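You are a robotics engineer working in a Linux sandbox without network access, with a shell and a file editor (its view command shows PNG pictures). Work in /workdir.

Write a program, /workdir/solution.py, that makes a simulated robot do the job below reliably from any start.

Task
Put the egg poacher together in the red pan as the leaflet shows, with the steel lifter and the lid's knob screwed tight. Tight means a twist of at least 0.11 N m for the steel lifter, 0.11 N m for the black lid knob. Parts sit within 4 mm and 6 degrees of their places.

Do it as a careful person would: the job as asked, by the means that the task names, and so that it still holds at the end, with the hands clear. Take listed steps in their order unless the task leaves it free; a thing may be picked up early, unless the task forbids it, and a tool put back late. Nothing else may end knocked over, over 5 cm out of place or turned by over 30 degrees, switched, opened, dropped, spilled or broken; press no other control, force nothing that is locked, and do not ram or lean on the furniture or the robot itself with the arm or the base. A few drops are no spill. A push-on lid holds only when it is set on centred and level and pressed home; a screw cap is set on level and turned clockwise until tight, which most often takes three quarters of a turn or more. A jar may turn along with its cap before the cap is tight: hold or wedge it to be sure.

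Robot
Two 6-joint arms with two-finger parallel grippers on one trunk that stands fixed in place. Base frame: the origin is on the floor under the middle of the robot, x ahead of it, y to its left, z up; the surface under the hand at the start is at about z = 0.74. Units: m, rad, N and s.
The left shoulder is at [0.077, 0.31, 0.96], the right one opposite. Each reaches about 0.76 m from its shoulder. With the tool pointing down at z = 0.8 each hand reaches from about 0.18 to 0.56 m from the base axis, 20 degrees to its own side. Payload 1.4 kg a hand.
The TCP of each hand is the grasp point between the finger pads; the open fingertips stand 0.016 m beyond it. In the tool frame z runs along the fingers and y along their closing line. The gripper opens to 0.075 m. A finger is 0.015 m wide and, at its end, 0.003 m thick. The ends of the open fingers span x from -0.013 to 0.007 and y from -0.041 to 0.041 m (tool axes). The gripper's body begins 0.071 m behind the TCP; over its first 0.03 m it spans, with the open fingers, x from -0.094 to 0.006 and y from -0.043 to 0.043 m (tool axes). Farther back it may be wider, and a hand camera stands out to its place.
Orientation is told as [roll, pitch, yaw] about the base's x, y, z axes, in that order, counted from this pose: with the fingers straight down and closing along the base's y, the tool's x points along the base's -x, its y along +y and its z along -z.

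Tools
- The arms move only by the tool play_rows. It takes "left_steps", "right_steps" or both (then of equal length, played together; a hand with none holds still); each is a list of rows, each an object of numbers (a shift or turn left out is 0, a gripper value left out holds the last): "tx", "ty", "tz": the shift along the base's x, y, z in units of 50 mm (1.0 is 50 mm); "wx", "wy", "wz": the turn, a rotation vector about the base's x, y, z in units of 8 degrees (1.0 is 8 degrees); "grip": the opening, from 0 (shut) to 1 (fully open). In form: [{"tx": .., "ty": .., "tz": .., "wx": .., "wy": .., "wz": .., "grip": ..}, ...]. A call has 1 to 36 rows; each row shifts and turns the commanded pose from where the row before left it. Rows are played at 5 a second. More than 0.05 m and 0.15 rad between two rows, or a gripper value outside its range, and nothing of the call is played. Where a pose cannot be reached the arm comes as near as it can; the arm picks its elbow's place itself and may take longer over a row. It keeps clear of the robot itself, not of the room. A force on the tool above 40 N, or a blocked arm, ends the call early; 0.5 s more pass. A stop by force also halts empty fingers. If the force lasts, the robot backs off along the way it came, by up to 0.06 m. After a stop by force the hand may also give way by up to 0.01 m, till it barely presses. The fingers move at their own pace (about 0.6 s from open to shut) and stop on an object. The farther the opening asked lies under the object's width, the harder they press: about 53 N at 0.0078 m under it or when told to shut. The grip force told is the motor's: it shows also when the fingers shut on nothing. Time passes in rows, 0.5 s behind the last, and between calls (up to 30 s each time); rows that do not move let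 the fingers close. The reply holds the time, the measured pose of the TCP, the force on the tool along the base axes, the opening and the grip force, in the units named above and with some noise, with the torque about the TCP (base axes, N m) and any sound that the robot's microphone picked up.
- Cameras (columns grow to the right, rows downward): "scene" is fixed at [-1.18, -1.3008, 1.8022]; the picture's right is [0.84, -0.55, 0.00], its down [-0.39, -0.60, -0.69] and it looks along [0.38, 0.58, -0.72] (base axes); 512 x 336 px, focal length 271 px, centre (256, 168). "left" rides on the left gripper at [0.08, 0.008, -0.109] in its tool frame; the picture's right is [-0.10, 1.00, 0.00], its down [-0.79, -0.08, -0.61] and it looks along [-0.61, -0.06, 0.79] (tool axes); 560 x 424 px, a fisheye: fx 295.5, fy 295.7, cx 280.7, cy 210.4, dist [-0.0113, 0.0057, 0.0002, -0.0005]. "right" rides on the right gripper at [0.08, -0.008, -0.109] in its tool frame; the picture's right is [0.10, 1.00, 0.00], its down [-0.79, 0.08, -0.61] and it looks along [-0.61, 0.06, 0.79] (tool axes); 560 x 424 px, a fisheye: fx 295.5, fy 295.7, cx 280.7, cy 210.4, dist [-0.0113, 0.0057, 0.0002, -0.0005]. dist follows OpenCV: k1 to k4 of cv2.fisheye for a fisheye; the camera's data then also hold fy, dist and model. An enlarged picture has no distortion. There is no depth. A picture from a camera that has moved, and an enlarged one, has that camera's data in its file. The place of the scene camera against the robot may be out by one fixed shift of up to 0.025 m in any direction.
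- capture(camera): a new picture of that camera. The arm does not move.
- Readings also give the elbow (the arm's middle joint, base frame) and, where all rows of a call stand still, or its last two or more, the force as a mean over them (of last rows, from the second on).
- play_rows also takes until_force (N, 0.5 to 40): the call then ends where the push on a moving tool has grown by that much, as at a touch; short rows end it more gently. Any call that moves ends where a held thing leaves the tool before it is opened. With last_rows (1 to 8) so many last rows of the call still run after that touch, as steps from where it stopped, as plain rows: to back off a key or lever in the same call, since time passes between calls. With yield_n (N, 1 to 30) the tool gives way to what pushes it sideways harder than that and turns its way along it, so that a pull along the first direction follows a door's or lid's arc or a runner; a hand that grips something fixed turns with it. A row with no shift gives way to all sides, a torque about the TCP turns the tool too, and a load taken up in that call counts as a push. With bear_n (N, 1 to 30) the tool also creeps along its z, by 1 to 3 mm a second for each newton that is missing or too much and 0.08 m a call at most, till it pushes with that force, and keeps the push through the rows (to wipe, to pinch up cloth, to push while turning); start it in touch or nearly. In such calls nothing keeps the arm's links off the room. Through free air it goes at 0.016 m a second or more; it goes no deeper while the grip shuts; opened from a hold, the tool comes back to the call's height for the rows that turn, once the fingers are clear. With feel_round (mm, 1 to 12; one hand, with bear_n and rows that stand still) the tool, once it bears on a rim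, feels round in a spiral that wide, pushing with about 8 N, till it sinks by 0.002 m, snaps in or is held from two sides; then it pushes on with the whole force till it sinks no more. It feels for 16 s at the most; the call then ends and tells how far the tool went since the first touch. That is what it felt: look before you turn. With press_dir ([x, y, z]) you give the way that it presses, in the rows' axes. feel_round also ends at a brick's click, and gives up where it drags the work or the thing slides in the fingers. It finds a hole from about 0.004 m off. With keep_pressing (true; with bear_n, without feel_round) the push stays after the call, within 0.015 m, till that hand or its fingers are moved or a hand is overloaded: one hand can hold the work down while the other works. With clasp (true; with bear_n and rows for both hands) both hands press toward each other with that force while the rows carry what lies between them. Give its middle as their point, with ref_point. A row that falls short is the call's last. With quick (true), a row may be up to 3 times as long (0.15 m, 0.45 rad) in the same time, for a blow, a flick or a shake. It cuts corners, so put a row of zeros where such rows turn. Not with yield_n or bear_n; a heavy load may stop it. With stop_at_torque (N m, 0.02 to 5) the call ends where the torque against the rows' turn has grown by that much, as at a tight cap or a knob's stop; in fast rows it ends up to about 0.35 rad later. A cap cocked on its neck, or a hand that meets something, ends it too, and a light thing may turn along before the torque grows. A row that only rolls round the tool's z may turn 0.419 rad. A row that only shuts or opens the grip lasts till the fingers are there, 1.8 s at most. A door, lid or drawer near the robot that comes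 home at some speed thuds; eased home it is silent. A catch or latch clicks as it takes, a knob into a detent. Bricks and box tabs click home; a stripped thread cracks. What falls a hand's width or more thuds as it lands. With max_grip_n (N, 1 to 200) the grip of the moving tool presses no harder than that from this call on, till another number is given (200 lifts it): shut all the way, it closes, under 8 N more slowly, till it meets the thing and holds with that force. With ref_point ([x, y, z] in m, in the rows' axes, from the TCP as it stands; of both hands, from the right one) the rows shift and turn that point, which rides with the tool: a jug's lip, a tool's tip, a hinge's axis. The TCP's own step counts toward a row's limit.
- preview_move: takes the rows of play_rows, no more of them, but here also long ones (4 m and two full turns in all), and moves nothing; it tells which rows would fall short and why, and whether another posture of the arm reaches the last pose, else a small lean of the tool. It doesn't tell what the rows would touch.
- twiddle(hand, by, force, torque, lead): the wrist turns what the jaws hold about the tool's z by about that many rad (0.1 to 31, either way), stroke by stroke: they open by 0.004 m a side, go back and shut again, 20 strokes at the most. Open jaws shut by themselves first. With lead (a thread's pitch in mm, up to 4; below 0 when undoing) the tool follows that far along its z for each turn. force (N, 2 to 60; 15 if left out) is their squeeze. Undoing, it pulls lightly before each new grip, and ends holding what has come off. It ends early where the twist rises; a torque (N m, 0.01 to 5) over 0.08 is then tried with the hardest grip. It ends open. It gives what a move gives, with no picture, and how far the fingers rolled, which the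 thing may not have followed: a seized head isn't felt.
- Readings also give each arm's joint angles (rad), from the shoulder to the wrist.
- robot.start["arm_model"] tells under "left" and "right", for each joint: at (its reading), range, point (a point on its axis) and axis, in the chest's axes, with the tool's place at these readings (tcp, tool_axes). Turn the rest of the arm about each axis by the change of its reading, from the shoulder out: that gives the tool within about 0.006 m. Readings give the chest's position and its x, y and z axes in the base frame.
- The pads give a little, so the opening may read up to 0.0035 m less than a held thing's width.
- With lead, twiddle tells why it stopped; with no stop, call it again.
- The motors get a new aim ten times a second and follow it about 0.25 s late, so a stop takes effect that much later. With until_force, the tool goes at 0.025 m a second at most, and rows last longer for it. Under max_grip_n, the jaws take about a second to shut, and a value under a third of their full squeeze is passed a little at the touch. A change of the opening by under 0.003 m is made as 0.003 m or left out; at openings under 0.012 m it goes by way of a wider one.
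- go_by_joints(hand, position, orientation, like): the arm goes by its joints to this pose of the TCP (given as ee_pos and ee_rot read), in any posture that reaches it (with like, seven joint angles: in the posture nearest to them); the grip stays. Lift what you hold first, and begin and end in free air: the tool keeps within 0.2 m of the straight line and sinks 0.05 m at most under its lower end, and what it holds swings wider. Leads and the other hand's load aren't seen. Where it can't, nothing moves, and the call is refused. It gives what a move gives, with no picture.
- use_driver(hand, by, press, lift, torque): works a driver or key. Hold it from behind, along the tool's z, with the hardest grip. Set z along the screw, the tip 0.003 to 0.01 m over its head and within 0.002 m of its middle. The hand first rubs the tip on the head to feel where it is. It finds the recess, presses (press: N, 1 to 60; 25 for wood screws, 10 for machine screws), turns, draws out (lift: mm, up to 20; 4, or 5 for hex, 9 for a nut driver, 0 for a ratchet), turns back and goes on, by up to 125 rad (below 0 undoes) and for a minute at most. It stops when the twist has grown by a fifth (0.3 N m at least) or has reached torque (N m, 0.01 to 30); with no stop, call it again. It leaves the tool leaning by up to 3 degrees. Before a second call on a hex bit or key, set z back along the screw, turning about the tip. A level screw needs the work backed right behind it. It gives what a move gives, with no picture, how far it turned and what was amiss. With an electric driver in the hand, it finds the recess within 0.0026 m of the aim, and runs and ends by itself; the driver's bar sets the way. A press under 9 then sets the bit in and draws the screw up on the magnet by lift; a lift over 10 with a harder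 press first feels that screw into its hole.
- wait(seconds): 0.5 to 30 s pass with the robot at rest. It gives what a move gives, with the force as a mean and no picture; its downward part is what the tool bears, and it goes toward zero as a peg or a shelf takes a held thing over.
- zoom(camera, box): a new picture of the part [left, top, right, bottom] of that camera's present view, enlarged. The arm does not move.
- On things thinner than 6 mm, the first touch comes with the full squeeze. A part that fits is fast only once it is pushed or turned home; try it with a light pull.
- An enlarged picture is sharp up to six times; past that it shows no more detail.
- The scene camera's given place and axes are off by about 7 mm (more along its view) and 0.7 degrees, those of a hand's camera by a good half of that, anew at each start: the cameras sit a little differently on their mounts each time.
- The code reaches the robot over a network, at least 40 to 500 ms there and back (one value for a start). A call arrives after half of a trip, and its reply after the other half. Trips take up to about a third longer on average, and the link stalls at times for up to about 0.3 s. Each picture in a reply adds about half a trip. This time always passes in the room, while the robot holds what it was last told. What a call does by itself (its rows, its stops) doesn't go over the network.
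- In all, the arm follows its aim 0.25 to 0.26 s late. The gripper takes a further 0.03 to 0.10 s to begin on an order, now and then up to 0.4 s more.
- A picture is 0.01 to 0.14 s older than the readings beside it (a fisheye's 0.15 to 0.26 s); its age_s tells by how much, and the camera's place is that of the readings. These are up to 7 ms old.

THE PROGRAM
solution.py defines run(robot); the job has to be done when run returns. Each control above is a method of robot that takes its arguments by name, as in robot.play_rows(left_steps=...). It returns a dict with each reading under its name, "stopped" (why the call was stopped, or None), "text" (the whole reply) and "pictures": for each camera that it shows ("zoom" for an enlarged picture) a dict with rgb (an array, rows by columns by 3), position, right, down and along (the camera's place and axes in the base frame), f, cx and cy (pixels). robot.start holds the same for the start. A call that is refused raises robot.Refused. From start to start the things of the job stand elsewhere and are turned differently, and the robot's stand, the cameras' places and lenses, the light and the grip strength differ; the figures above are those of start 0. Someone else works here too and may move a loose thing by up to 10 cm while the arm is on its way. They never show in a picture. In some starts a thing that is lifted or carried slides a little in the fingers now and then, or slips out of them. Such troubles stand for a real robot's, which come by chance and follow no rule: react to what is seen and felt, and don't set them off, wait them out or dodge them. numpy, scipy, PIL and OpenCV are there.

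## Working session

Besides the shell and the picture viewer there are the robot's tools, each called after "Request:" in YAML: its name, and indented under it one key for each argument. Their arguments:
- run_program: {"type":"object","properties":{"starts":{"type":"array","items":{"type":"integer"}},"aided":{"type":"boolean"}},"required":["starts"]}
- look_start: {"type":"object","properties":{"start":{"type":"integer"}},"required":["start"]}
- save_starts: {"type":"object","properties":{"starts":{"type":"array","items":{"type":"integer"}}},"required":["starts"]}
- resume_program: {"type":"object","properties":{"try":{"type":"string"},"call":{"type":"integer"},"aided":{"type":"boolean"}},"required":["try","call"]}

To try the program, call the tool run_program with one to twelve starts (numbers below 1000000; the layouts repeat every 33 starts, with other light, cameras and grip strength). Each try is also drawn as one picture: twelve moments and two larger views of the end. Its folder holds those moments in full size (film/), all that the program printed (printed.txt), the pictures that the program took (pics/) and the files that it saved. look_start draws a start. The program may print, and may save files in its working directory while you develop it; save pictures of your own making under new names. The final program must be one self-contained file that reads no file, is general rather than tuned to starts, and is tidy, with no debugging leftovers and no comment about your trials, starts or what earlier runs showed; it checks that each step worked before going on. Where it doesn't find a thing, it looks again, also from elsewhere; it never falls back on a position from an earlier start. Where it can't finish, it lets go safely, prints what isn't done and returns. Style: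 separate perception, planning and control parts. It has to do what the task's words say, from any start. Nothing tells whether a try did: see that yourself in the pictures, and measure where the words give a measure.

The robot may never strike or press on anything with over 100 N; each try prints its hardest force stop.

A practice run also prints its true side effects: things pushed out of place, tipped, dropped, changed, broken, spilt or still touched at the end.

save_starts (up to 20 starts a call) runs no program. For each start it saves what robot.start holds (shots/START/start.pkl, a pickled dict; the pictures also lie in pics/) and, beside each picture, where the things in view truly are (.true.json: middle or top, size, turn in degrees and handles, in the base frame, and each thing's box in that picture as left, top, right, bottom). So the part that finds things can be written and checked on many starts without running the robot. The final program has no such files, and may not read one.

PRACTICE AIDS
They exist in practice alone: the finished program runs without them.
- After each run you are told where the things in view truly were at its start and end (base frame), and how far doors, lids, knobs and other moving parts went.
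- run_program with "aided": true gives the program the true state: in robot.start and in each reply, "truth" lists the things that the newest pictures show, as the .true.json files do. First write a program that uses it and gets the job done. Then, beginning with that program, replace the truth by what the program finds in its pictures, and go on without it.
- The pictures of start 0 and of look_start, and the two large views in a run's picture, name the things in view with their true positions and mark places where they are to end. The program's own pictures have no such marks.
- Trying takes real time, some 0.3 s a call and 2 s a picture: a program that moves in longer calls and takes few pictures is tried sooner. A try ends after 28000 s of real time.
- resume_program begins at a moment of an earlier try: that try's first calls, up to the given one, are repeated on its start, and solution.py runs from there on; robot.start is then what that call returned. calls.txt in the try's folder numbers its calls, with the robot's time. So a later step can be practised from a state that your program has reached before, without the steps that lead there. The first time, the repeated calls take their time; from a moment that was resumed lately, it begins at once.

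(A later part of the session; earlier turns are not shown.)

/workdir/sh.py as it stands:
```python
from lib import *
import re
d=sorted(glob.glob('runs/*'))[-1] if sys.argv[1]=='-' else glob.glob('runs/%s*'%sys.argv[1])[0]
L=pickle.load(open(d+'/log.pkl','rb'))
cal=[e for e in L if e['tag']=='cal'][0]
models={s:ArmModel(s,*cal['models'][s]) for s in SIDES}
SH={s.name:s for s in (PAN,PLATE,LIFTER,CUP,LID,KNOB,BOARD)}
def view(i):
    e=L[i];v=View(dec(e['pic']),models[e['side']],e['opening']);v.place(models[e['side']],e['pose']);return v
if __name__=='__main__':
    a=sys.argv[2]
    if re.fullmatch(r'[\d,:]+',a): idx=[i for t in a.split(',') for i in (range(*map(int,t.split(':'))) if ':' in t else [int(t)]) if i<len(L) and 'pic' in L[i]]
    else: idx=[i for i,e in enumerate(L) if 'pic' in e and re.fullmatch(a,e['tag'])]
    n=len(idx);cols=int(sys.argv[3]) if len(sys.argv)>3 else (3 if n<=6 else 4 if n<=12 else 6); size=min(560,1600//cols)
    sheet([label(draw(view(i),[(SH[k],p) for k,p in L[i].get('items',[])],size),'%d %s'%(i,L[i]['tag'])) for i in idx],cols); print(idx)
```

```bash
cd /workdir; cut -c1-210 runs/027_start0/log.txt | head -150
```

```text
  search pan s0.97 [0.482, 0.085, 0.774] y-1 t0
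  search leaflet s0.92 [0.72, 0.104, 0.871] y-5 t1
  search board s1.06 [0.432, -0.209, 0.744] y-1 t0
  search board s1.05 [0.443, 0.389, 0.745] y2 t0
  search cup plate s1.03 [0.489, 0.439, 0.766] y1 t1
  search glass lid s0.84 [0.478, -0.257, 0.772] y0 t0
  search cup s0.95 [0.255, -0.072, 0.763] y45 t0
  search cup s1.06 [0.331, 0.273, 0.772] y139 t0
  search cup s1.01 [0.282, 0.17, 0.763] y162 t1
  search cup s0.95 [0.261, -0.242, 0.767] y75 t18
  search lid knob s1.05 [0.508, -0.101, 0.767] y0 t1
  search steel lifter s0.58 [0.433, 0.302, 0.762] y90 t99
    #22 fit steel lifter s0.42 moved [ -3.6  -1.1  -5.1 -13.8  -1.1   9.6] y-81.3 t85.2 true [0.433, 0.306, 0.762] y102 t91 err [-0.5 -5.3 -0.8]
    #24 refind steel lifter s0.74 [0.437, 0.3, 0.756] y-75 t93 true [0.433, 0.306, 0.762] y102 t91 err [ 4.4 -5.7 -6. ]
[45 101s] STEP 0 put the cup plate into the pan cpu 59
[45 101s] PICK cup plate [0.489, 0.439, 0.766] y1 t1 cost 0.3
    #27 refind cup plate s0.88 [0.49, 0.44, 0.768] y2 t1 true [0.485, 0.445, 0.767] y-88 t0 err [ 4.9 -4.6  0.6]
    #28 fit cup plate s0.82 moved [ 0.2  0.4 -0.1  0.  -0.  -0. ] y1.6 t0.6 true [0.485, 0.445, 0.767] y-88 t0 err [ 5.1 -4.3  0.4]
    approached [ 0.4  0.2 -0.3 -0.1  0.  -0.1] F [-0.9 -0.8  0.6]
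    #29 fit cup plate s0.83 moved [-0.2 -0.5  0.5 -0.   0.2 -0.2] y1.5 t0.2 true [0.485, 0.445, 0.799] y-87 t1 err [ 4.9 -4.7  0.8]
  picked left grip0 pitch 10 w 0.0043 F [-0.6  0.1 -0.6] q [0.33 0.83 1.32 0.83 0.06 0.26]
  placing goal  [0.482, 0.085, 0.781] tilt 0 q [-0.44  0.93  1.18  0.88 -0.05 -0.46]
    #30 fit cup plate s0.80 moved [ 0.3 -0.  -0.5 -0.  -0.1  0. ] y-1.0 t0.3 true [0.485, 0.092, 0.824] y-90 t1 err [-2.4 -7.2  0.3]
    #31 fit pan s0.93 moved [-1.  -1.9  0.4  0.1  0.6 -0.5] y-1.5 t0.6 true [0.484, 0.09, 0.774] y-90 t0 err [-2.4 -6.9  0.8]
    approached [ 0.   0.3 -0.  -0.  -0.  -0.1] F [0.  0.2 1.4]
    down -0.4 [ 0.2  0.5 -0.2  0.2  0.1 -0.1] F [-0.4  0.1  0.1]
    #32 fit pan s0.87 moved [ 0.4  0.3 -0.2 -0.   0.6  0.2] y-1.3 t0.6 true [0.484, 0.09, 0.774] y-90 t0 err [-2.  -6.6  0.6]
    #33 fit cup plate s0.84 moved [ 0.1 -0.  -0.9 -0.2 -0.6 -0.1] y-1.6 t0.7 true [0.483, 0.09, 0.788] y-91 t0 err [-1.8 -6.9  0.1]
  MISFIT cup plate [-0.3 -0.3 -0.8 -0.2 -0.6 -0.3]
[90 157s] STEP 1 set the steel lifter on its stud cpu 62
[90 157s] PICK steel lifter [0.437, 0.3, 0.756] y-75 t93 cost 32.6
    watch cup 0.8
    #35 fit steel lifter s0.74 moved [0.8 1.9 5.6 2.3 0.5 1.2] y-69.2 t91.1 true [0.434, 0.307, 0.762] y21 t91 err [ 3.8 -4.8  0.3]
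    #37 refind steel lifter s0.75 [0.438, 0.302, 0.762] y-67 t91 true [0.434, 0.307, 0.762] y21 t91 err [ 3.8 -4.8  0.3]
    #38 fit steel lifter s0.83 moved [ 0.1 -0.3  0.5 -0.7 -0.1 -0.1] y-71.3 t91.8 true [0.434, 0.307, 0.762] y21 t91 err [ 3.9 -5.2  0.6]
    approached [-0.2  0.1 -1.   0.   0.1 -0.2] F [-1.1  0.   1. ]
    #39 fit steel lifter s0.86 moved [-0.9 -0.2 -0.1 -0.1 -0.1 -1.4] y-77.5 t91.9 true [0.432, 0.306, 0.793] y19 t91 err [ 3.  -4.7  0.7]
  picked left grip0 pitch -45 w 0.0224 F [-0.2  0.5 -1.5] q [0.31 0.64 1.82 0.8  0.83 1.69]
  placing stop  [0.324, 0.46, 0.75] tilt 0 q [ 0.9   1.1   1.35  1.36  0.47 -0.58]
    #40 fit steel lifter s0.76 moved [-2.  -7.  -3.6 -9.8  3.6 -0.5] y-89.7 t10.6 true [0.318, 0.46, 0.781] y101 t1 err [ 3.9 -4.5 -4.4]
    approached [-0.1  0.1 -0.2  0.1  0.2 -0.1] F [ 0.2 -0.2 -0.5]
    down -1.8 [-0.5  0.1 -1.3  0.2  0.1  0. ] F [-0.5  0.4 -0.4]
[130 216s] PICK steel lifter [0.324, 0.46, 0.767] y-90 t0 cost 0.3
    #41 fit steel lifter s0.66 moved [-0.1  5.5 -0.  -0.4  1.7  0.1] y-89.7 t1.7 true [0.32, 0.468, 0.767] y101 t0 err [ 4.4 -2.4 -0. ]
    #43 refind steel lifter s0.66 [0.324, 0.466, 0.767] y-0 t2 true [0.32, 0.468, 0.767] y101 t0 err [ 4.4 -2.3 -0.1]
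    #44 fit steel lifter s0.85 moved [ 0.4  0.7  0.4  0.5 -1.5 -0. ] y-0.0 t0.2 true [0.32, 0.468, 0.767] y101 t0 err [ 4.4 -1.8  0.3]
    approached [ 0.4  0.1  0.   0.2  0.1 -0.1] F [ 0.9 -0.1  0.4]
    #45 fit steel lifter s0.84 moved [-0.  -0.  -0.3 -0.  -0.2  0. ] y0.1 t0.6 true [0.317, 0.466, 0.797] y101 t1 err [ 4.3 -1.2  0.9]
  picked left grip0 pitch 15 w 0.0224 F [ 0.5 -0.7  0.3] q [0.58 0.27 2.2  0.44 0.01 0.03]
  placing goal  [0.482, 0.083, 0.789] tilt 0 q [-0.45  0.81  1.3   0.78  0.04  0.05]
    #46 fit steel lifter s0.84 moved [ 0.3 -0.8  0.2  0.   0.2 -0. ] y-61.0 t0.5 true [0.484, 0.09, 0.817] y40 t0 err [-2.1 -7.2  0.9]
    #47 fit cup plate s0.76 moved [-0.6 -1.1 -0.8 -0.2 -0.5 -0.3] y-1.6 t0.5 true [0.483, 0.09, 0.788] y-91 t0 err [-2.  -7.7  0. ]
    approached [-0.4 -0.   1.4 -0.1  0.  -0.2] F [-0.5  0.3 -0.8]
    down 0.6 [-0.4 -0.4  1.   0.1  0.2  0.2] F [0.8 0.6 0. ]
    #48 fit cup plate s0.69 moved [-0.8  0.1  0.7 -0.2 -0.6  0.6] y-1.0 t0.6 true [0.483, 0.09, 0.788] y-90 t0 err [-2.8 -7.5  0.7]
    #49 fit steel lifter s0.83 moved [-0.4  0.1  0.2  0.2  0.2  0. ] y-60.6 t0.3 true [0.483, 0.09, 0.805] y41 t0 err [-2.3 -7.7  0.8]
  MISFIT steel lifter [ 0.4 -0.1 -0.5  0.2  0.2  0. ]
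[184 284s] STEP 2 screw the steel lifter tight cpu 75
    #51 fit cup plate s0.76 moved [ 0.2 -0.4 -0.5 -0.1 -0.6  0. ] y-1.0 t0.6 true [0.483, 0.09, 0.788] y-90 t0 err [-2.7 -7.9  0.2]
    #52 fit steel lifter s0.86 moved [ 0.4  0.1 -0.5  0.1  0.1 -0. ] y-1.0 t0.1 true [0.483, 0.09, 0.805] y41 t0 err [-2.1 -7.9  0.3]
    approached [ 0.3 -0.1  0.1 -0.1 -0.1  0. ] F [-0.1  0.  -0.4]
    stroke True yaw -140 -> 81 F [-1.   0.9  8.4] Mz 0.04 w 0.0224
    stroke True yaw -140 -> 80 F [ 0.7 -0.1  9. ] Mz 0.02 w 0.0224
    stroke True yaw -140 -> 81 F [-0.8 -0.3  8.9] Mz 0.03 w 0.0224
    #53 fit steel lifter s0.89 moved [ 0.9 -1.4 -0.6  0.1 -0.2  0. ] y-1.0 t0.3 true [0.483, 0.089, 0.804] y-18 t0 err [-1.3 -8.3  0.7]
    stroke True yaw -140 -> 81 F [-0.4  0.7  8.8] Mz 0.01 w 0.0224
    stroke True yaw -140 -> 80 F [0.7 0.4 8.2] Mz -0.02 w 0.0224
    stroke True yaw -140 -> 81 F [-1.   0.9  8.5] Mz 0.0 w 0.0224
    #54 fit steel lifter s0.86 moved [ 1.  -1.1 -1.2  0.1 -0.2  0. ] y-1.0 t0.2 true [0.485, 0.088, 0.803] y-77 t0 err [-2.3 -8.4  0.5]
    stroke True yaw -140 -> 81 F [-0.7  1.4 10. ] Mz 0.02 w 0.0224
    stroke True yaw -140 -> 81 F [-0.2  1.  11.1] Mz 0.02 w 0.0224
    stroke True yaw -140 -> 80 F [ 0.3 -0.2 10.1] Mz 0.05 w 0.0224
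    #55 fit steel lifter s0.89 moved [ 1.4  0.2 -1.5  0.1 -0.2 -0. ] y-1.0 t0.2 true [0.485, 0.087, 0.802] y-135 t0 err [-0.9 -7.3 -0. ]
    stroke True yaw -140 -> 80 F [-1.3  0.9  9.9] Mz 0.03 w 0.0224
    stroke True yaw -140 -> 80 F [-2.5  0.6  8.7] Mz 0.01 w 0.0224
    stroke True yaw -140 -> 81 F [-0.8  1.6  8.8] Mz 0.05 w 0.0224
    #56 fit steel lifter s0.87 moved [-0.1 -0.9 -1.   0.  -0.2 -0. ] y-1.0 t0.2 true [0.486, 0.087, 0.8] y166 t0 err [-2.  -8.1  1. ]
    stroke True yaw -140 -> 81 F [-0.9  0.4  8.2] Mz 0.0 w 0.0224
    stroke True yaw -140 -> 81 F [-2.1  0.5  7.4] Mz 0.01 w 0.0224
    stroke True yaw -140 -> 80 F [-1.5  1.   9.2] Mz 0.01 w 0.0224
    #57 fit steel lifter s0.79 moved [-0.4 -0.7 -0.8  0.1 -0.3  0. ] y-1.0 t0.3 true [0.485, 0.086, 0.799] y108 t0 err [-1.4 -7.8  1.3]
    stroke False yaw -140 -> 153 F [-0.1 -0.1  0.3] Mz -0.01 w 0.0224
    stroke False yaw -140 -> -142 F [ 0.6  0.2 -0.2] Mz 0.0 w 0.0224
    #58 fit cup plate s0.74 moved [-0.2  2.1  0.3 -0.  -1.4 -2.2] y-3.2 t1.4 true [0.485, 0.086, 0.788] y-92 t0 err [-1.7 -5.7  0.4]
    #59 fit steel lifter s0.82 moved [ 0.2 -0.2 -0.9 -0.1 -0.   0. ] y-3.2 t0.1 true [0.485, 0.086, 0.799] y39 t0 err [-1.3 -5.8  0.7]
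  MISFIT steel lifter [ 0.2 -0.2  0.6 -0.1 -0.  -0. ]
[347 598s] STEP 3 put in cup 1 cpu 77
[347 598s] PICK cup [0.282, 0.17, 0.763] y162 t1 cost 4.1
    watch cup 0.8
    #61 fit cup s0.82 moved [-0.1 -0.4 -0.4  0.7  0.3 -0.9] y161.4 t0.2 true [0.282, 0.173, 0.763] y163 t0 err [-0.4 -3.4 -0.8]
    #63 refind cup s0.82 [0.282, 0.17, 0.762] y161 t0 true [0.282, 0.173, 0.763] y163 t0 err [-0.4 -3.4 -0.8]
    #64 fit cup s0.81 moved [ 0.2  0.5 -0.5  0.  -0.1 -0. ] y161.4 t0.2 true [0.282, 0.173, 0.763] y163 t0 err [-0.2 -3.  -1.3]
    approached [-0.5  0.1 -0.6  0.2 -0.1 -0. ] F [ 0.8 -0.1 -0.1]
    #65 fit cup s0.65 moved [ 0.7  0.1 -0.1 -0.1 -0.3 -3.6] y157.9 t0.6 true [0.281, 0.174, 0.796] y164 t1 err [-0.2 -3.3 -0.5]
  picked left grip0 pitch -0 w 0.0151 F [-0.6 -0.8 -0.3] q [-0.5   0.22  2.26  0.68  0.02 -0.22]
  placing goal  [0.45, 0.118, 0.755] tilt 0 q [-0.43  0.83  1.36  0.96  0.03  0.31]
    #66 fit cup s0.69 moved [ 0.9  1.8 -0.2  0.1  0.1  3.3] y134.9 t0.5 true [0.45, 0.123, 0.811] y137 t1 err [-0.3 -4.3  0.2]
    #67 fit cup plate s0.79 moved [ 0.7 -0.4 -0.4 -0.7 -0.5 -0.4] y-3.6 t0.9 true [0.485, 0.086, 0.788] y-92 t0 err [-0.9 -6.   0.1]
    approached [ 0.1 -0.2 -0.4 -0.1 -0.1  0.1] F [0.1 0.4 0.4]
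    down 0.1 [-0.8  0.3  0.2  0.  -0.   0.1] F [-0.3 -0.1 -0.1]
    #68 fit cup plate s0.74 moved [-0.1 -0.3 -0.  -0.9 -0.6 -0. ] y-3.6 t1.1 true [0.485, 0.086, 0.788] y-92 t0 err [-0.9 -6.3  0. ]
    #69 fit cup s0.72 moved [-1.2 -1.4  0.4 -0.1 -0.1 -1.5] y129.9 t0.1 true [0.45, 0.122, 0.778] y134 t0 err [-0.2 -5.9 -0.2]
  MISFIT cup [-1.2 -1.1  0.4 -0.1 -0.1 -1.5]
[404 697s] STEP 4 put in cup 2 cpu 115
[404 697s] PICK cup [0.331, 0.273, 0.772] y139 t0 cost 4.6
    #71 fit cup s0.80 moved [ 1.   1.3  0.5  0.3  0.3 -0. ] y138.5 t0.1 true [0.33, 0.277, 0.773] y139 t0 err [ 1.9 -2.6 -0.2]
    #73 refind cup s0.80 [0.332, 0.274, 0.773] y139 t0 true [0.33, 0.277, 0.773] y139 t0 err [ 1.9 -2.6 -0.2]
    #74 fit cup s0.79 moved [-0.2 -0.3 -0.9 -0.  -0.1 -0.7] y137.9 t0.2 true [0.33, 0.277, 0.773] y139 t0 err [ 1.7 -2.8 -1.1]
    approached [ 0.3  0.4 -0.9  0.   0.2  0.2] F [ 0.  -0.8  0.2]
    #75 fit cup s0.45 moved [-1.2  1.  -0.8  5.3  1.8  4.1] y142.6 t5.7 true [0.33, 0.277, 0.807] y139 t0 err [ 2.5 -1.5 -3.2]
  picked left grip0 pitch 5 w 0.0151 F [-1.2  0.2  0. ] q [-0.11  0.24  2.19  0.73  0.02  0.58]
  placing stop  [0.356, 0.294, 0.75] tilt 0 q [0.03 0.34 2.2  0.54 0.09 0.21]
    #76 fit cup s0.75 moved [ 1.3 -2.4  2.  -3.4 -4.6 -2.9] y168.5 t6.0 true [0.353, 0.297, 0.791] y168 t6 err [ 2.7 -4.3 -0.5]
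    approached [ 0.9 -0.3  0.8 -0.2  0.1 -0.2] F [ 0.8  0.4 -1.1]
    down -0.7 [-0.9  1.2  0.2  0.1 -0.1  0.2] F [ 0.1 -0.2  0.3]
[463 795s] PICK cup [0.356, 0.294, 0.773] y171 t0 cost 4.5
    #77 fit cup s0.81 moved [-1.2  0.6  0.2 -0.1 -0.2 -1.5] y170.0 t0.2 true [0.352, 0.298, 0.773] y171 t0 err [ 2.8 -3.4 -0. ]
    #79 refind cup s0.81 [0.355, 0.295, 0.773] y170 t0 true [0.352, 0.298, 0.773] y171 t0 err [ 2.8 -3.4 -0. ]
    #80 fit cup s0.85 moved [ 0.   0.2 -0.6  0.1 -0.  -0.1] y169.9 t0.2 true [0.352, 0.298, 0.773] y171 t0 err [ 2.8 -3.2 -0.6]
    approached [ 0.2  0.  -0.4 -0.   0.3  0. ] F [ 1.2  0.6 -0.4]
    #81 fit cup s0.74 moved [ 0.6  0.7  0.2  0.6 -0.5  0.6] y170.9 t1.0 true [0.351, 0.299, 0.806] y172 t0 err [ 2.6 -2.3 -1. ]
  picked left grip0 pitch -1 w 0.0151 F [-0.7 -0.7 -0.4] q [-0.    0.32  2.08  0.76  0.02  0.13]
  placing goal  [0.447, 0.046, 0.755] tilt 0 q [-0.51  0.9   1.23  1.01  0.04 -1.26]
    watch lid knob 0.92
    #82 fit cup s0.77 moved [ 0.9  1.2  0.1 -0.3 -0.1 -1. ] y-139.9 t0.2 true [0.449, 0.053, 0.813] y-138 t0 err [-2.5 -5.8 -0.3]
    #83 fit cup plate s0.79 moved [-0.7 -0.2  0.4  0.1 -0.6  0.1] y-3.5 t0.6 true [0.485, 0.086, 0.788] y-92 t0 err [-1.6 -6.6  0.4]
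    approached [ 0.2  0.1 -0.5 -0.1 -0.2 -0. ] F [-0.5  0.1  0.6]
    down 0.2 [-0.   0.5  0.3 -0.   0.  -0.3] F [ 0.1 -0.7  0.2]
    #84 fit cup plate s0.58 moved [ 0.6  1.4  1.3 -0.3  1.1 -0. ] y-3.6 t1.1 true [0.485, 0.086, 0.788] y-92 t0 err [-0.8 -5.2  1.7]
    #85 fit cup s0.86 moved [-1.1 -0.3  0.2 -0.1 -0.2  0.8] y-137.7 t0.3 true [0.447, 0.052, 0.778] y-137 t0 err [-2.3 -6.   0. ]
  MISFIT cup [-1.7 -1.7 -1.1 -0.1 -0.2  0.8]
[518 870s] STEP 5 put in cup 3 cpu 153
[518 870s] PICK cup [0.255, -0.072, 0.763] y45 t0 cost 5.8
    #87 fit cup s0.84 moved [-1.  -2.7  0.2 -0.1  0.1 -0.6] y44.6 t0.1 true [0.26, -0.07, 0.763] y46 t0 err [-5.9 -4.3 -0.2]
    #89 refind cup s0.84 [0.254, -0.074, 0.763] y45 t0 true [0.26, -0.07, 0.763] y46 t0 err [-5.9 -4.3 -0.2]
    #90 fit cup s0.82 moved [ 0.3  0.1 -0.  -0.1 -0.  -0.5] y44.0 t0.1 true [0.26, -0.07, 0.763] y46 t0 err [-5.6 -4.2 -0.2]
    approached [ 0.1  0.4 -0.4  0.2 -0.1 -0.1] F [-1.2 -0.8  0.2]
    #91 fit cup s0.84 moved [ 0.3 -0.9 -0.2 -0.3 -0.3 -0.3] y44.1 t0.0 true [0.26, -0.07, 0.796] y45 t0 err [-4.1 -3.2 -0.5]
  picked left grip0 pitch -10 w 0.0151 F [-1.5  0.9  0.6] q [-1.17  0.79  1.39  1.04 -0.12  1.15]
  placing goal  [0.522, 0.114, 0.756] tilt 0 q [-0.45  0.95  1.18  0.96 -0.14  1.93]
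    #92 fit cup s0.79 moved [-0.7 -1.   0.1  0.1  0.1 -0.1] y41.3 t0.3 true [0.522, 0.121, 0.814] y42 t1 err [-0.4 -8.4  0.7]
    #93 fit cup plate s0.74 moved [ 1.  -0.2 -1.7 -0.1  0.   1. ] y-2.5 t0.1 true [0.485, 0.086, 0.788] y-92 t0 err [ 0.1 -5.5  0. ]
    approached [-0.1  0.1 -0.3  0.3  0.3 -0. ] F [-0.7  0.3 -0.2]
    down 0.9 [ 0.3  0.3  1.3  0.2 -0.1  0.1] F [-0.8 -0.2  0.1]
    #94 fit cup plate s0.58 moved [-0.1  0.8  0.4 -0.5  0.1  0.6] y-1.9 t0.5 true [0.486, 0.088, 0.788] y-91 t0 err [-1.  -6.6  0.5]
    #95 fit cup s0.81 moved [ 0.8  1.5  0.9  0.1 -0.2 -0.2] y42.3 t0.3 true [0.523, 0.124, 0.778] y43 t0 err [-0.2 -8.2  0.4]
  MISFIT cup [ 1.3  0.2  0.5  0.1 -0.2 -0.8]
[566 954s] STEP 6 put in cup 4 cpu 177
[566 954s] PICK cup [0.261, -0.242, 0.767] y75 t18 cost 21.1
    watch glass lid 0.67
```

View /workdir/runs/027_start0/film.png

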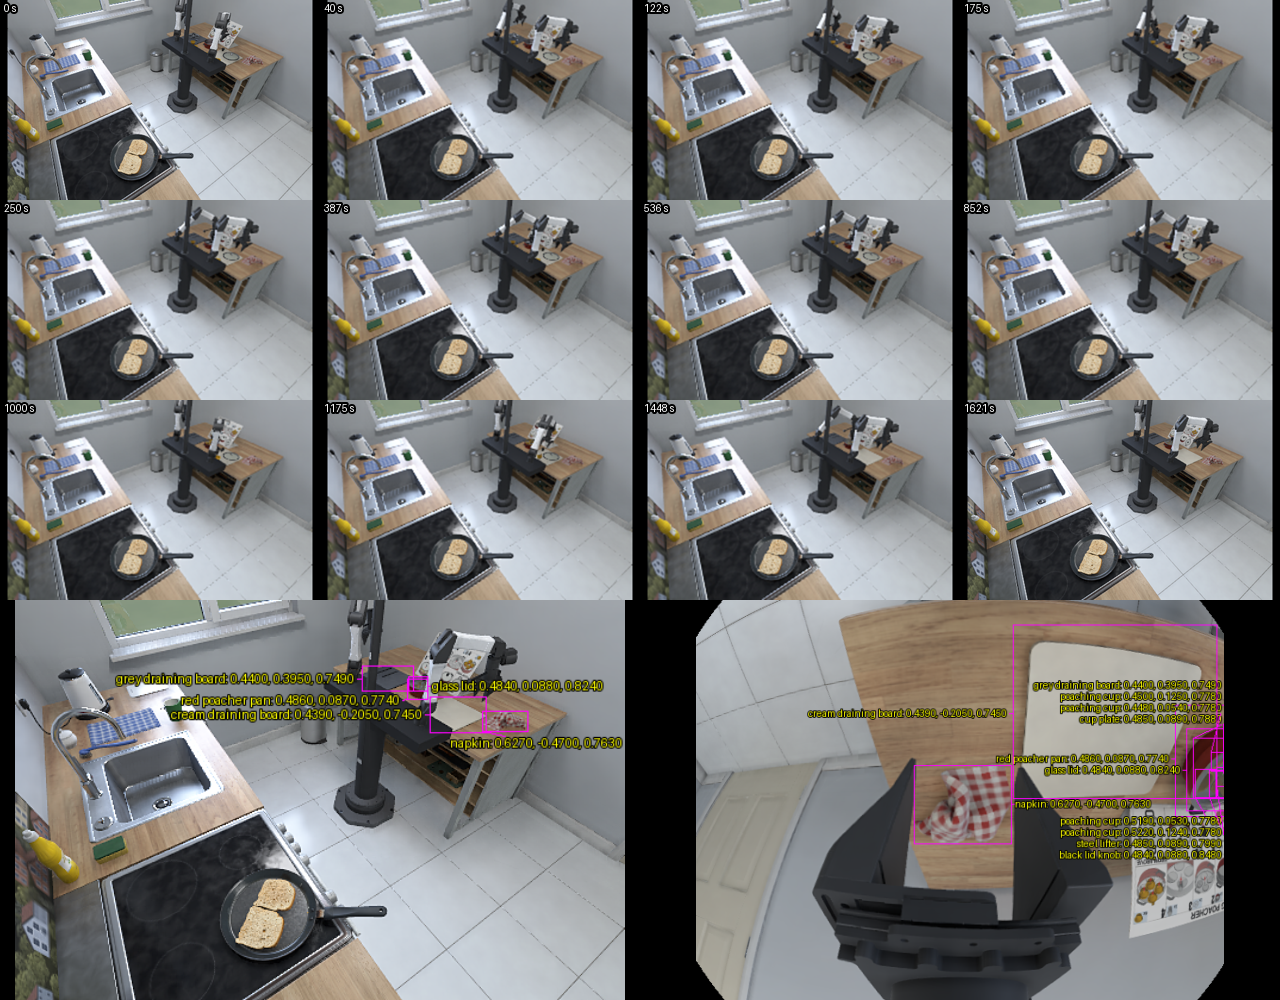

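```bash
cd /workdir; cat > lg.sh <<'EOF'
#!/bin/bash
# lg.sh run [from-step] : compact log
sed -E 's/ true \[[^]]*\]//; s/  +/ /g; s/\[ /[/g' runs/$1/log.txt | awk -v s="$2" 'BEGIN{p=(s=="")} $0~("STEP " s " "){p=1} p' | cut -c1-${3:-170}
EOF
chmod +x lg.sh; ./lg.sh 027_start0 6 | grep -v "approached\|stroke True"; for s in 1 3; do echo ==== $s; ./lg.sh 027_start$s 1; done
```

```text
[566 954s] STEP 6 put in cup 4 cpu 177
[566 954s] PICK cup [0.261, -0.242, 0.767] y75 t18 cost 21.1
 watch glass lid 0.67
 #97 fit cup s0.84 moved [-1.1 0.9 -0.2 0.2 1.5 0.3] y75.4 t16.3 y77 t17 err [-7. -1.5 0. ]
 #99 refind cup s0.84 [0.26, -0.241, 0.767] y75 t16 y77 t17 err [-7. -1.5 0. ]
 #100 fit cup s0.87 moved [0.2 -0.3 -0.3 0.2 -0.4 0.5] y76.0 t16.6 y77 t17 err [-6.9 -1.9 -0.3]
 #101 fit cup s0.85 moved [-1.5 -0.7 -0.3 -1.1 0.6 1.5] y77.8 t16.6 y79 t17 err [-7.7 -1.6 -0.9]
 picked right grip0 pitch 0 w 0.0154 F [0.8 0.5 -0.7] q [0.71 -0.13 2.62 0.38 0.15 -0.7 ]
 placing stop [0.366, -0.118, 0.75] tilt 0 q [0.49 0.73 1.56 0.81 -0.02 0.22]
 watch glass lid 0.61
 #102 fit cup s0.85 moved [-0. -0.5 -0.1 -0.2 0.1 0.9] y14.5 t0.3 y15 t1 err [-4.6 -2.9 -1.5]
 down -1.1 [-0.8 -0.1 -0.7 0. 0.1 -0.2] F [-0.2 0.8 -0.1]
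[624 1045s] PICK cup [0.366, -0.118, 0.773] y14 t0 cost 6.8
 watch pan 0.77
 watch glass lid 0.71
 watch lid knob 0.93
 #103 fit cup s0.94 moved [-1.9 -2.1 0.5 0. -1.1 -1. ] y12.8 t1.1 y14 t0 err [-6.3 -4.1 0.3]
 #105 refind cup s0.94 [0.364, -0.12, 0.773] y13 t1 y14 t0 err [-6.4 -4.1 0.3]
 #106 fit cup s0.01 moved [0.6 0.5 0.7 -0.1 -0.1 0. ] y12.8 t1.3 y15 t0 err [21.1 75.5 1. ]
the cup isn't where it was expected; looking again
 refit pan 5 0.63
 refit glass lid 5 0.53
 refit cup 5 0.03
 refit lid knob 5 0.6
 search glass lid s0.73 [0.478, -0.256, 0.772] y0 t0
 search cup s0.84 [0.337, -0.198, 0.771] y15 t3
 #130 refind glass lid s0.76 [0.478, -0.255, 0.772] y0 t0 y-90 t0 err [-6.9 -4.1 -0.5]
[679 1154s] PICK cup [0.337, -0.198, 0.771] y15 t3 cost 18.3
 watch glass lid 0.58
 #131 fit cup s0.85 moved [0.4 1. 1. -2.2 -1.9 -1.2] y14.2 t0.4 y15 t0 err [-6.3 -1.1 -1.1]
 #133 refind cup s0.85 [0.337, -0.196, 0.772] y14 t0 y15 t0 err [-6.3 -1.1 -1.1]
 #134 fit cup s0.87 moved [1.3 -1.7 -0.4 -0.1 -0.3 -0.3] y13.8 t0.3 y15 t0 err [-5.1 -2.8 -1.5]
 #135 fit cup s0.83 moved [-0.9 1.5 0.3 0. -0.1 1.1] y15.1 t0.1 y15 t1 err [-6.2 -2.2 -0.8]
 picked right grip0 pitch 0 w 0.0154 F [0.5 0.3 -1. ] q [0.34 0.49 1.83 0.79 -0.03 0.02]
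 placing stop [0.326, -0.152, 0.75] tilt 0 q [0.34 0.49 1.98 0.64 -0.03 0.82]
 #136 fit cup s0.77 moved [-0.8 0.1 -0. 0.1 -0. -12.1] y-42.9 t0.2 y-31 t0 err [-5.9 -1.8 -1.5]
 down -1.0 [0.1 -0.9 -0.8 -0.3 0.4 -0. ] F [0.5 0.1 0. ]
[714 1220s] PICK cup [0.326, -0.152, 0.773] y-31 t0 cost 5.2
 watch glass lid 0.67
 #137 fit cup s0.69 moved [-1.2 -3.7 0.4 -0.2 -0.2 8.2] y-22.5 t0.2 y-19 t0 err [-7.3 -4.6 0.2]
 #139 refind cup s0.88 [0.325, -0.156, 0.773] y-20 t1 y-19 t0 err [-7.2 -4.7 0. ]
 #140 fit cup s0.89 moved [1. 1.2 -0.8 0.3 0.3 0.2] y-19.7 t0.1 y-19 t0 err [-6.2 -3.6 -0.8]
 #141 fit cup s0.82 moved [1.2 -0.1 0.3 -0.1 -0.1 0.5] y-19.5 t0.3 y-18 t1 err [-7.4 -4.2 1. ]
 picked left grip0 pitch 30 w 0.0154 F [0.9 -2.3 -0.2] q [-1.05 0.93 1.08 0.73 -0.31 -0.68]
 placing goal [0.517, 0.045, 0.757] tilt 0 q [-0.47 0.9 1.26 0.48 0.18 0.26]
 watch lid knob 0.82
 #142 fit cup s0.90 moved [0. -0.3 0.6 0.2 0. 0.5] y-45.5 t0.4 y-45 t0 err [-3.3 -7.5 0.2]
 #143 fit cup plate s0.83 moved [-1.3 2.4 -0.8 0.5 -0.5 0.4] y-0.7 t0.7 y-91 t0 err [-4.9 -5. 1.7]
 down -1.2 [0.1 -0.9 -0.7 -0. -0.1 0.1] F [-0.2 -0.4 0.6]
 #144 fit cup plate s0.95 moved [1.3 0.3 -1.2 -0.5 -0.7 -0. ] y-0.7 t0.9 y-91 t0 err [-2.6 -5.6 0.5]
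 #145 fit cup s0.82 moved [0.8 -0.4 -0.5 -0. 0.1 0.2] y-45.5 t0.1 y-45 t0 err [-2. -6.2 0.6]
 MISFIT cup [-0.4 -0.7 0.7 -0. 0.1 0.2]
[767 1296s] STEP 7 put the lid on cpu 240
[767 1296s] PICK glass lid [0.478, -0.255, 0.772] y0 t0 cost 1.5
 #148 refind glass lid s0.73 [0.478, -0.255, 0.772] y-0 t1 y-90 t0 err [-7.4 -3.9 -1. ]
 #149 fit glass lid s0.64 moved [0. -1.2 -0.4 0.4 -0.2 -0. ] y-0.0 t0.4 y-90 t0 err [-7.5 -5.3 -1.4]
 #150 fit glass lid s0.67 moved [0.2 0. -0.2 -0.4 0.1 0. ] y-0.1 t1.2 y-90 t1 err [-7.1 -4.3 -0.2]
 picked right grip0 pitch 35 w 0.0049 F [-0.1 0.3 -3. ] q [0.1 0.37 2.1 0.04 -0.08 -0.14]
 placing goal [0.482, 0.083, 0.802] tilt 0 q [0.75 0.84 1.22 0.42 0. -0.01]
 #151 fit glass lid s0.69 moved [-0.4 0.2 0.4 0.1 0.1 0. ] y28.6 t0.2 y-61 t1 err [-3.7 -3.3 0.5]
 #152 fit pan s0.56 moved [-0.2 1.2 2.3 0.7 0. -1.2] y-1.9 t0.7 y-90 t0 err [-3.7 -2.8 2.6]
 down -2.2 [-0.1 -0.4 -1.7 -0.2 0.2 0. ] F [-0.9 -0.8 0.1]
 #153 fit pan s0.63 moved [-1.7 1. 0.8 1.5 0.7 2.1] y0.2 t1.7 y-90 t0 err [-5. -2.4 3.3]
 #154 fit glass lid s0.79 moved [-0.1 -0.6 -1.3 -0.2 0.1 -0. ] y28.7 t0.2 y-61 t0 err [-2.8 -4. 0.2]
 MISFIT glass lid [1.6 -1.6 -2.1 -0.2 0.1 0. ]
[811 1358s] STEP 8 set the knob on its stud cpu 246
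[811 1358s] PICK lid knob [0.507, -0.101, 0.769] y-0 t3 cost 2.2
 #156 fit lid knob s0.90 moved [1.2 -0.4 -2.4 -1.2 3. -0. ] y0.0 t0.5 y46 t0 err [-4.5 -6. -0.6]
 #158 refind lid knob s0.90 [0.509, -0.101, 0.766] y0 t1 y46 t0 err [-4.5 -6. -0.6]
 #159 fit lid knob s0.85 moved [-0.1 0.2 -0.1 0.1 -0.3 0. ] y0.0 t0.2 y46 t0 err [-4.7 -5.8 -0.6]
 #160 fit lid knob s0.94 moved [-1.3 1.2 -0.1 -0.4 0.4 0. ] y-0.5 t0.9 y45 t0 err [-4.9 -5.8 0.4]
 picked right grip0 pitch 35 w 0.0383 F [0.2 -0.4 -0.1] q [0.42 0.62 1.77 0.11 -0.04 -0.09]
 placing goal [0.481, 0.086, 0.837] tilt 0 q [0.75 0.83 1.15 0.5 -0. -0.02]
 #161 fit lid knob s0.93 moved [0.1 -0.1 0.5 -0.1 -0.1 -0. ] y14.4 t0.2 y60 t0 err [-3.4 -3.5 0.5]
 #162 fit glass lid s0.81 moved [1. -0.9 -2.3 -0.3 0.1 -0. ] y0.2 t0.4 y-61 t0 err [-3.3 -3.2 -0. ]
 down -0.1 [0.5 0.5 0.4 0.1 -0.2 0.2] F [-1.5 -0.5 -0.7]
 #163 fit glass lid s0.84 moved [0.6 -0. 0.2 -0.1 0. -0. ] y0.2 t0.1 y-61 t0 err [-2.7 -4.4 0.2]
 #164 fit lid knob s0.89 moved [0.7 0.3 0.5 -0.1 -0. 0. ] y14.4 t0.1 y60 t0 err [-2.6 -4.1 0.7]
 MISFIT lid knob [0.2 0.3 0.3 -0.1 -0. -0. ]
[864 1423s] STEP 9 screw the knob tight cpu 254
 #166 fit glass lid s0.84 moved [0.6 -2.9 -0.5 0.1 -0. 0. ] y0.2 t0.1 y-61 t0 err [-2.2 -7.3 -0.3]
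 #167 fit lid knob s0.88 moved [0.2 -0. 0. 0.1 0.2 -0. ] y0.2 t0.2 y60 t0 err [-1.9 -7.4 -0. ]
 #168 fit lid knob s0.88 moved [1.9 -1.3 -0.6 -0.1 -0.1 0. ] y0.2 t0.2 y0 t0 err [-1. -6.5 0.4]
 #169 fit lid knob s0.89 moved [-0.5 -0.2 -1.2 -0.1 -0.1 -0. ] y0.2 t0.2 y-60 t0 err [-1.5 -6.7 0.2]
 stroke False yaw -135 -> 119 F [0.3 -0.5 -0.3] Mz 0.0 w 0.0381
 stroke False yaw -135 -> -136 F [-0.5 0.9 0. ] Mz -0.04 w 0.0378
 #170 fit glass lid s0.86 moved [-1.7 1.5 0.4 -0.1 -0.1 -0. ] y0.2 t0.1 y-68 t0 err [-1.3 -6.3 0.1]
 #171 fit lid knob s0.94 moved [-0.3 0.1 -1.1 -0.2 -0.1 0. ] y0.2 t0.2 y53 t0 err [-1.5 -6.1 0.5]
 MISFIT lid knob [-0.3 0.1 0.1 -0.2 -0.1 -0. ]
[973 1621s] DONE cpu 255
==== 1
[91 188s] STEP 1 set the steel lifter on its stud cpu 64
[91 188s] PICK steel lifter [0.373, 0.091, 0.752] y-157 t91 cost 37.3
 watch pan 0.73
 #35 fit steel lifter s0.64 moved [-0.2 3.6 0.5 -0. 0.1 0. ] y-157.4 t91.5 y-75 t91 err [-8. 7.2 0.5]
 #37 refind steel lifter s0.64 [0.373, 0.094, 0.753] y-159 t92 y-75 t91 err [-8. 7.2 0.5]
 #38 fit steel lifter s0.74 moved [-0.4 0.2 0.2 0. -0. -0. ] y-158.7 t91.5 y-75 t91 err [-8.4 7.4 0.8]
 approached [-0. -0.2 -0.7 -0.2 0.2 0.1] F [-1. -0.1 -0.2]
 #39 fit steel lifter s0.72 moved [0.8 -0. 0.3 -0. 0.1 0.2] y-144.5 t92.4 y-77 t92 err [-8.3 7.1 1.9]
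 picked right grip1 pitch 120 w 0.0167 F [0.7 0.4 -0.5] q [0.94 0.79 1.52 0.44 0.25 0.52]
 placing stop [0.342, -0.404, 0.752] tilt 90 q [-0.29 0.33 2.5 -0.11 0.3 0.57]
 #40 fit steel lifter s0.84 moved [0.2 0.4 -0.4 0.1 0.1 0.2] y126.8 t90.4 y-145 t90 err [2.5 5.4 0.3]
 approached [-0. -0.2 -0.1 -0.2 -0.2 0.1] F [-0.2 -0.1 0. ]
 down 0.1 [-2.7 1. 0.2 0.2 0.2 -0.2] F [0.3 0.5 -1.6]
[142 278s] PICK steel lifter [0.352, -0.418, 0.752] y36 t90 cost 16.7
 TEXT ['right hand out of reach, approached as far as the arm can: row 11 (row 11: joint 4 at its end (1 is at the shoulder); short by 0.006 m and 0.052 rad)']
the right arm fell short; looking again
 TEXT ['right hand out of reach, approached as far as the arm can: row 2 (row 2: joint 4 at its end (1 is at the shoulder); short by 0.005 m and 0.0 rad)']
the right arm fell short; looking again
 TEXT ['right hand out of reach, approached as far as the arm can: row 3 (row 3: joint 4 at its end (1 is at the shoulder); short by 0.009 m and 0.0 rad)']
the right arm fell short; looking again
[149 294s] GAVE UP there were too many mishaps
==== 3
[95 204s] STEP 1 set the steel lifter on its stud cpu 65
[95 204s] PICK steel lifter [0.362, -0.026, 0.752] y-176 t81 cost 16.6
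 watch pan 0.7
 watch cup 0.73
 #32 fit steel lifter s0.76 moved [-0.2 0.6 -1.4 0. -0.2 -0.1] y-175.9 t80.8 y8 t81 err [7.3 3. -1.5]
 #34 refind steel lifter s0.76 [0.362, -0.025, 0.75] y-176 t81 y8 t81 err [7.3 3. -1.6]
 #35 fit steel lifter s0.75 moved [3.4 0.8 0.1 0.6 -3.6 0.6] y-178.1 t84.5 y8 t81 err [10.5 3.5 -2.5]
 approached [-0.3 -0.2 0.3 0. -0.4 0.3] F [-0.2 0. 0.2]
 #36 fit steel lifter s0.89 moved [-1.2 1.2 -0.5 -0.2 2. 1.4] y-170.3 t81.3 y9 t80 err [9.1 3.9 -1.7]
 picked right grip0 pitch -27 w 0.0225 F [0. -0.3 -1. ] q [0.95 0.47 2.41 -0.47 0.62 0.52]
 placing stop [0.35, -0.024, 0.74] tilt 0 q [1.02 1.04 1.27 1.13 0.4 -0.97]
 #37 fit steel lifter s0.75 moved [-2. -0.3 -5.3 -3.4 2.9 -0. ] y-64.4 t4.2 y115 t2 err [6.2 5.4 -6.5]
 approached [0.2 0.2 -0.2 0.4 -0.3 0. ] F [0.8 -0.8 -0.2]
 down -5.3 [-1.2 -1.5 -3.4 -0.5 0.5 -0.2] F [-0.7 -1.6 -0.6]
[141 292s] PICK steel lifter [0.35, -0.024, 0.757] y-65 t0 cost 1.1
 watch pan 0.79
 watch cup 0.73
 #38 fit steel lifter s0.70 moved [-0.6 -5.3 -0.2 0.9 0.6 -0. ] y-64.5 t1.1 y115 t0 err [6.6 0.4 -0.2]
 #40 refind steel lifter s0.71 [0.35, -0.03, 0.757] y-65 t1 y115 t0 err [6.6 0.4 -0.3]
 #41 fit steel lifter s0.05 moved [3.7 1.3 1.5 0.8 -1.2 -0. ] y-64.5 t1.8 y116 t0 err [-81.1 32.5 1.2]
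the steel lifter isn't where it was expected; looking again
 TEXT ['right hand out of reach, approached as far as the arm can: row 8 (row 8: joint 4 at its end (1 is at the shoulder); short by 0.004 m and 0.017 rad)']
the right arm fell short; looking again
 TEXT ['right hand out of reach, approached as far as the arm can: row 2 (row 2: joint 4 at its end (1 is at the shoulder); short by 0.006 m and 0.0 rad)']
the right arm fell short; looking again
[173 368s] GAVE UP there were too many mishaps
```

```bash
cd /workdir; ./lg.sh 027_start2 2
```

```text
[243 426s] STEP 2 screw the steel lifter tight cpu 81
 #54 fit cup plate s0.73 moved [-0.3 1.1 -0.6 0. -0.1 0.5] y6.0 t0.1 y-86 t0 err [-0.7 14.8 1.7]
 #55 fit steel lifter s0.81 moved [-0.1 0.4 0. -0. 0.1 -0. ] y6.0 t0.1 y-112 t0 err [-0.8 15.2 2.3]
 approached [-0.3 -0.2 -0.2 -0. 0.1 0.2] F [0.3 -0.3 0.8]
 stroke True yaw -155 -> 96 F [0.3 -0.6 7.9] Mz 0.01 w 0.0223
 stroke True yaw -155 -> 96 F [0.8 -0.8 9.7] Mz -0.01 w 0.0223
 stroke True yaw -155 -> 96 F [-1.2 0.1 9.4] Mz 0.02 w 0.0223
 #56 fit steel lifter s0.89 moved [0. -1.6 -1.2 -0.4 0.1 -0. ] y6.0 t0.4 y-80 t0 err [-1.7 13.7 2.1]
 stroke True yaw -155 -> 96 F [0.4 0.6 8.9] Mz 0.01 w 0.0223
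 stroke True yaw -155 -> 95 F [-1. 1.6 8.9] Mz 0.01 w 0.0223
 stroke True yaw -155 -> 96 F [0.3 -0.1 8.4] Mz 0.03 w 0.0223
 #57 fit steel lifter s0.88 moved [-0.2 -0.5 -0.8 -0.4 0.1 -0. ] y6.0 t0.4 y-47 t0 err [-1. 13.2 2.2]
 stroke True yaw -155 -> 96 F [-2.7 0.1 9.8] Mz 0.03 w 0.0221
 stroke True yaw -155 -> 96 F [-0.9 0.6 8.1] Mz -0.01 w 0.0223
 stroke True yaw -155 -> 96 F [-1.6 1.2 10. ] Mz 0.03 w 0.0223
 #58 fit steel lifter s0.88 moved [0.4 -2.9 -0.8 -0.6 0. -0. ] y6.0 t0.6 y-14 t0 err [-1.6 12.3 2.4]
 stroke True yaw -155 -> 96 F [-0.7 0.8 9. ] Mz 0.02 w 0.0221
 stroke True yaw -155 -> 96 F [-0.8 0.4 8.6] Mz 0.01 w 0.0223
 stroke True yaw -155 -> 97 F [1.5 -0.2 9.4] Mz 0.01 w 0.0223
 #59 fit steel lifter s0.88 moved [-0.2 -1.6 -1.2 -0.6 0.1 0. ] y6.0 t0.6 y15 t0 err [-1.8 12.7 2.2]
 stroke True yaw -155 -> 96 F [-1.4 1.5 10.5] Mz 0.0 w 0.0223
 stroke True yaw -155 -> 96 F [-1.6 2.5 11.7] Mz 0.01 w 0.0223
 stroke True yaw -155 -> 96 F [-0.7 2.6 9.4] Mz 0.01 w 0.0223
 #60 fit steel lifter s0.89 moved [1.2 -1.7 -0.5 -0.6 0.1 -0. ] y6.0 t0.6 y48 t0 err [-1.6 13. 1.7]
 stroke True yaw -155 -> 96 F [-2.4 0.8 10.7] Mz -0.02 w 0.0223
 stroke True yaw -155 -> 96 F [-0.5 0. 7.8] Mz 0.02 w 0.0223
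 stroke True yaw -155 -> 96 F [-1.1 0.7 8.5] Mz 0.02 w 0.0223
 #61 fit steel lifter s0.88 moved [1.1 -3. -0.5 -0.7 0. -0. ] y6.0 t0.7 y81 t0 err [-1.5 12. 2.1]
 stroke True yaw -155 -> 96 F [-0.6 -0.6 8.7] Mz 0.02 w 0.0221
 stroke False yaw -155 -> 110 F [0.2 -0.6 2.3] Mz -0.03 w 0.0223
 stroke False yaw -155 -> -156 F [-2.4 0.5 -1.2] Mz 0.0 w 0.022
 #62 fit cup plate s0.32 moved [-1.1 -3.2 -0.6 -1.5 -1.7 0. ] y6.0 t2.2 y-96 t0 err [-3.8 11.8 1. ]
the cup plate isn't where it was expected; looking again
 TEXT ['right hand out of reach, approached as far as the arm can: row 9 (row 9: joint 4 at its end (1 is at the shoulder); short by 0.005 m and 0.017 rad)']
the right arm fell short; looking again
 TEXT ['right hand out of reach, approached as far as the arm can: row 2 (row 2: joint 4 at its end (1 is at the shoulder); short by 0.007 m and 0.0 rad)']
the right arm fell short; looking again
[473 893s] GAVE UP there were too many mishaps
```

```bash
cd /workdir; python3 sh.py 027_start0 39,40,65,75,136,152,153,84 4; cp v/a.png v/b.png; python3 sh.py 027_start3 35,36,37,38 4; python3 - <<'EOF'
import cv2,numpy as np
a=cv2.imread('/workdir/v/b.png');b=cv2.imread('/workdir/v/a.png');cv2.imwrite('/workdir/v/a.png',np.vstack([a,b]))
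EOF
```

```text
[39, 40, 65, 75, 136, 152, 153, 84]
[35, 36, 37, 38]
```

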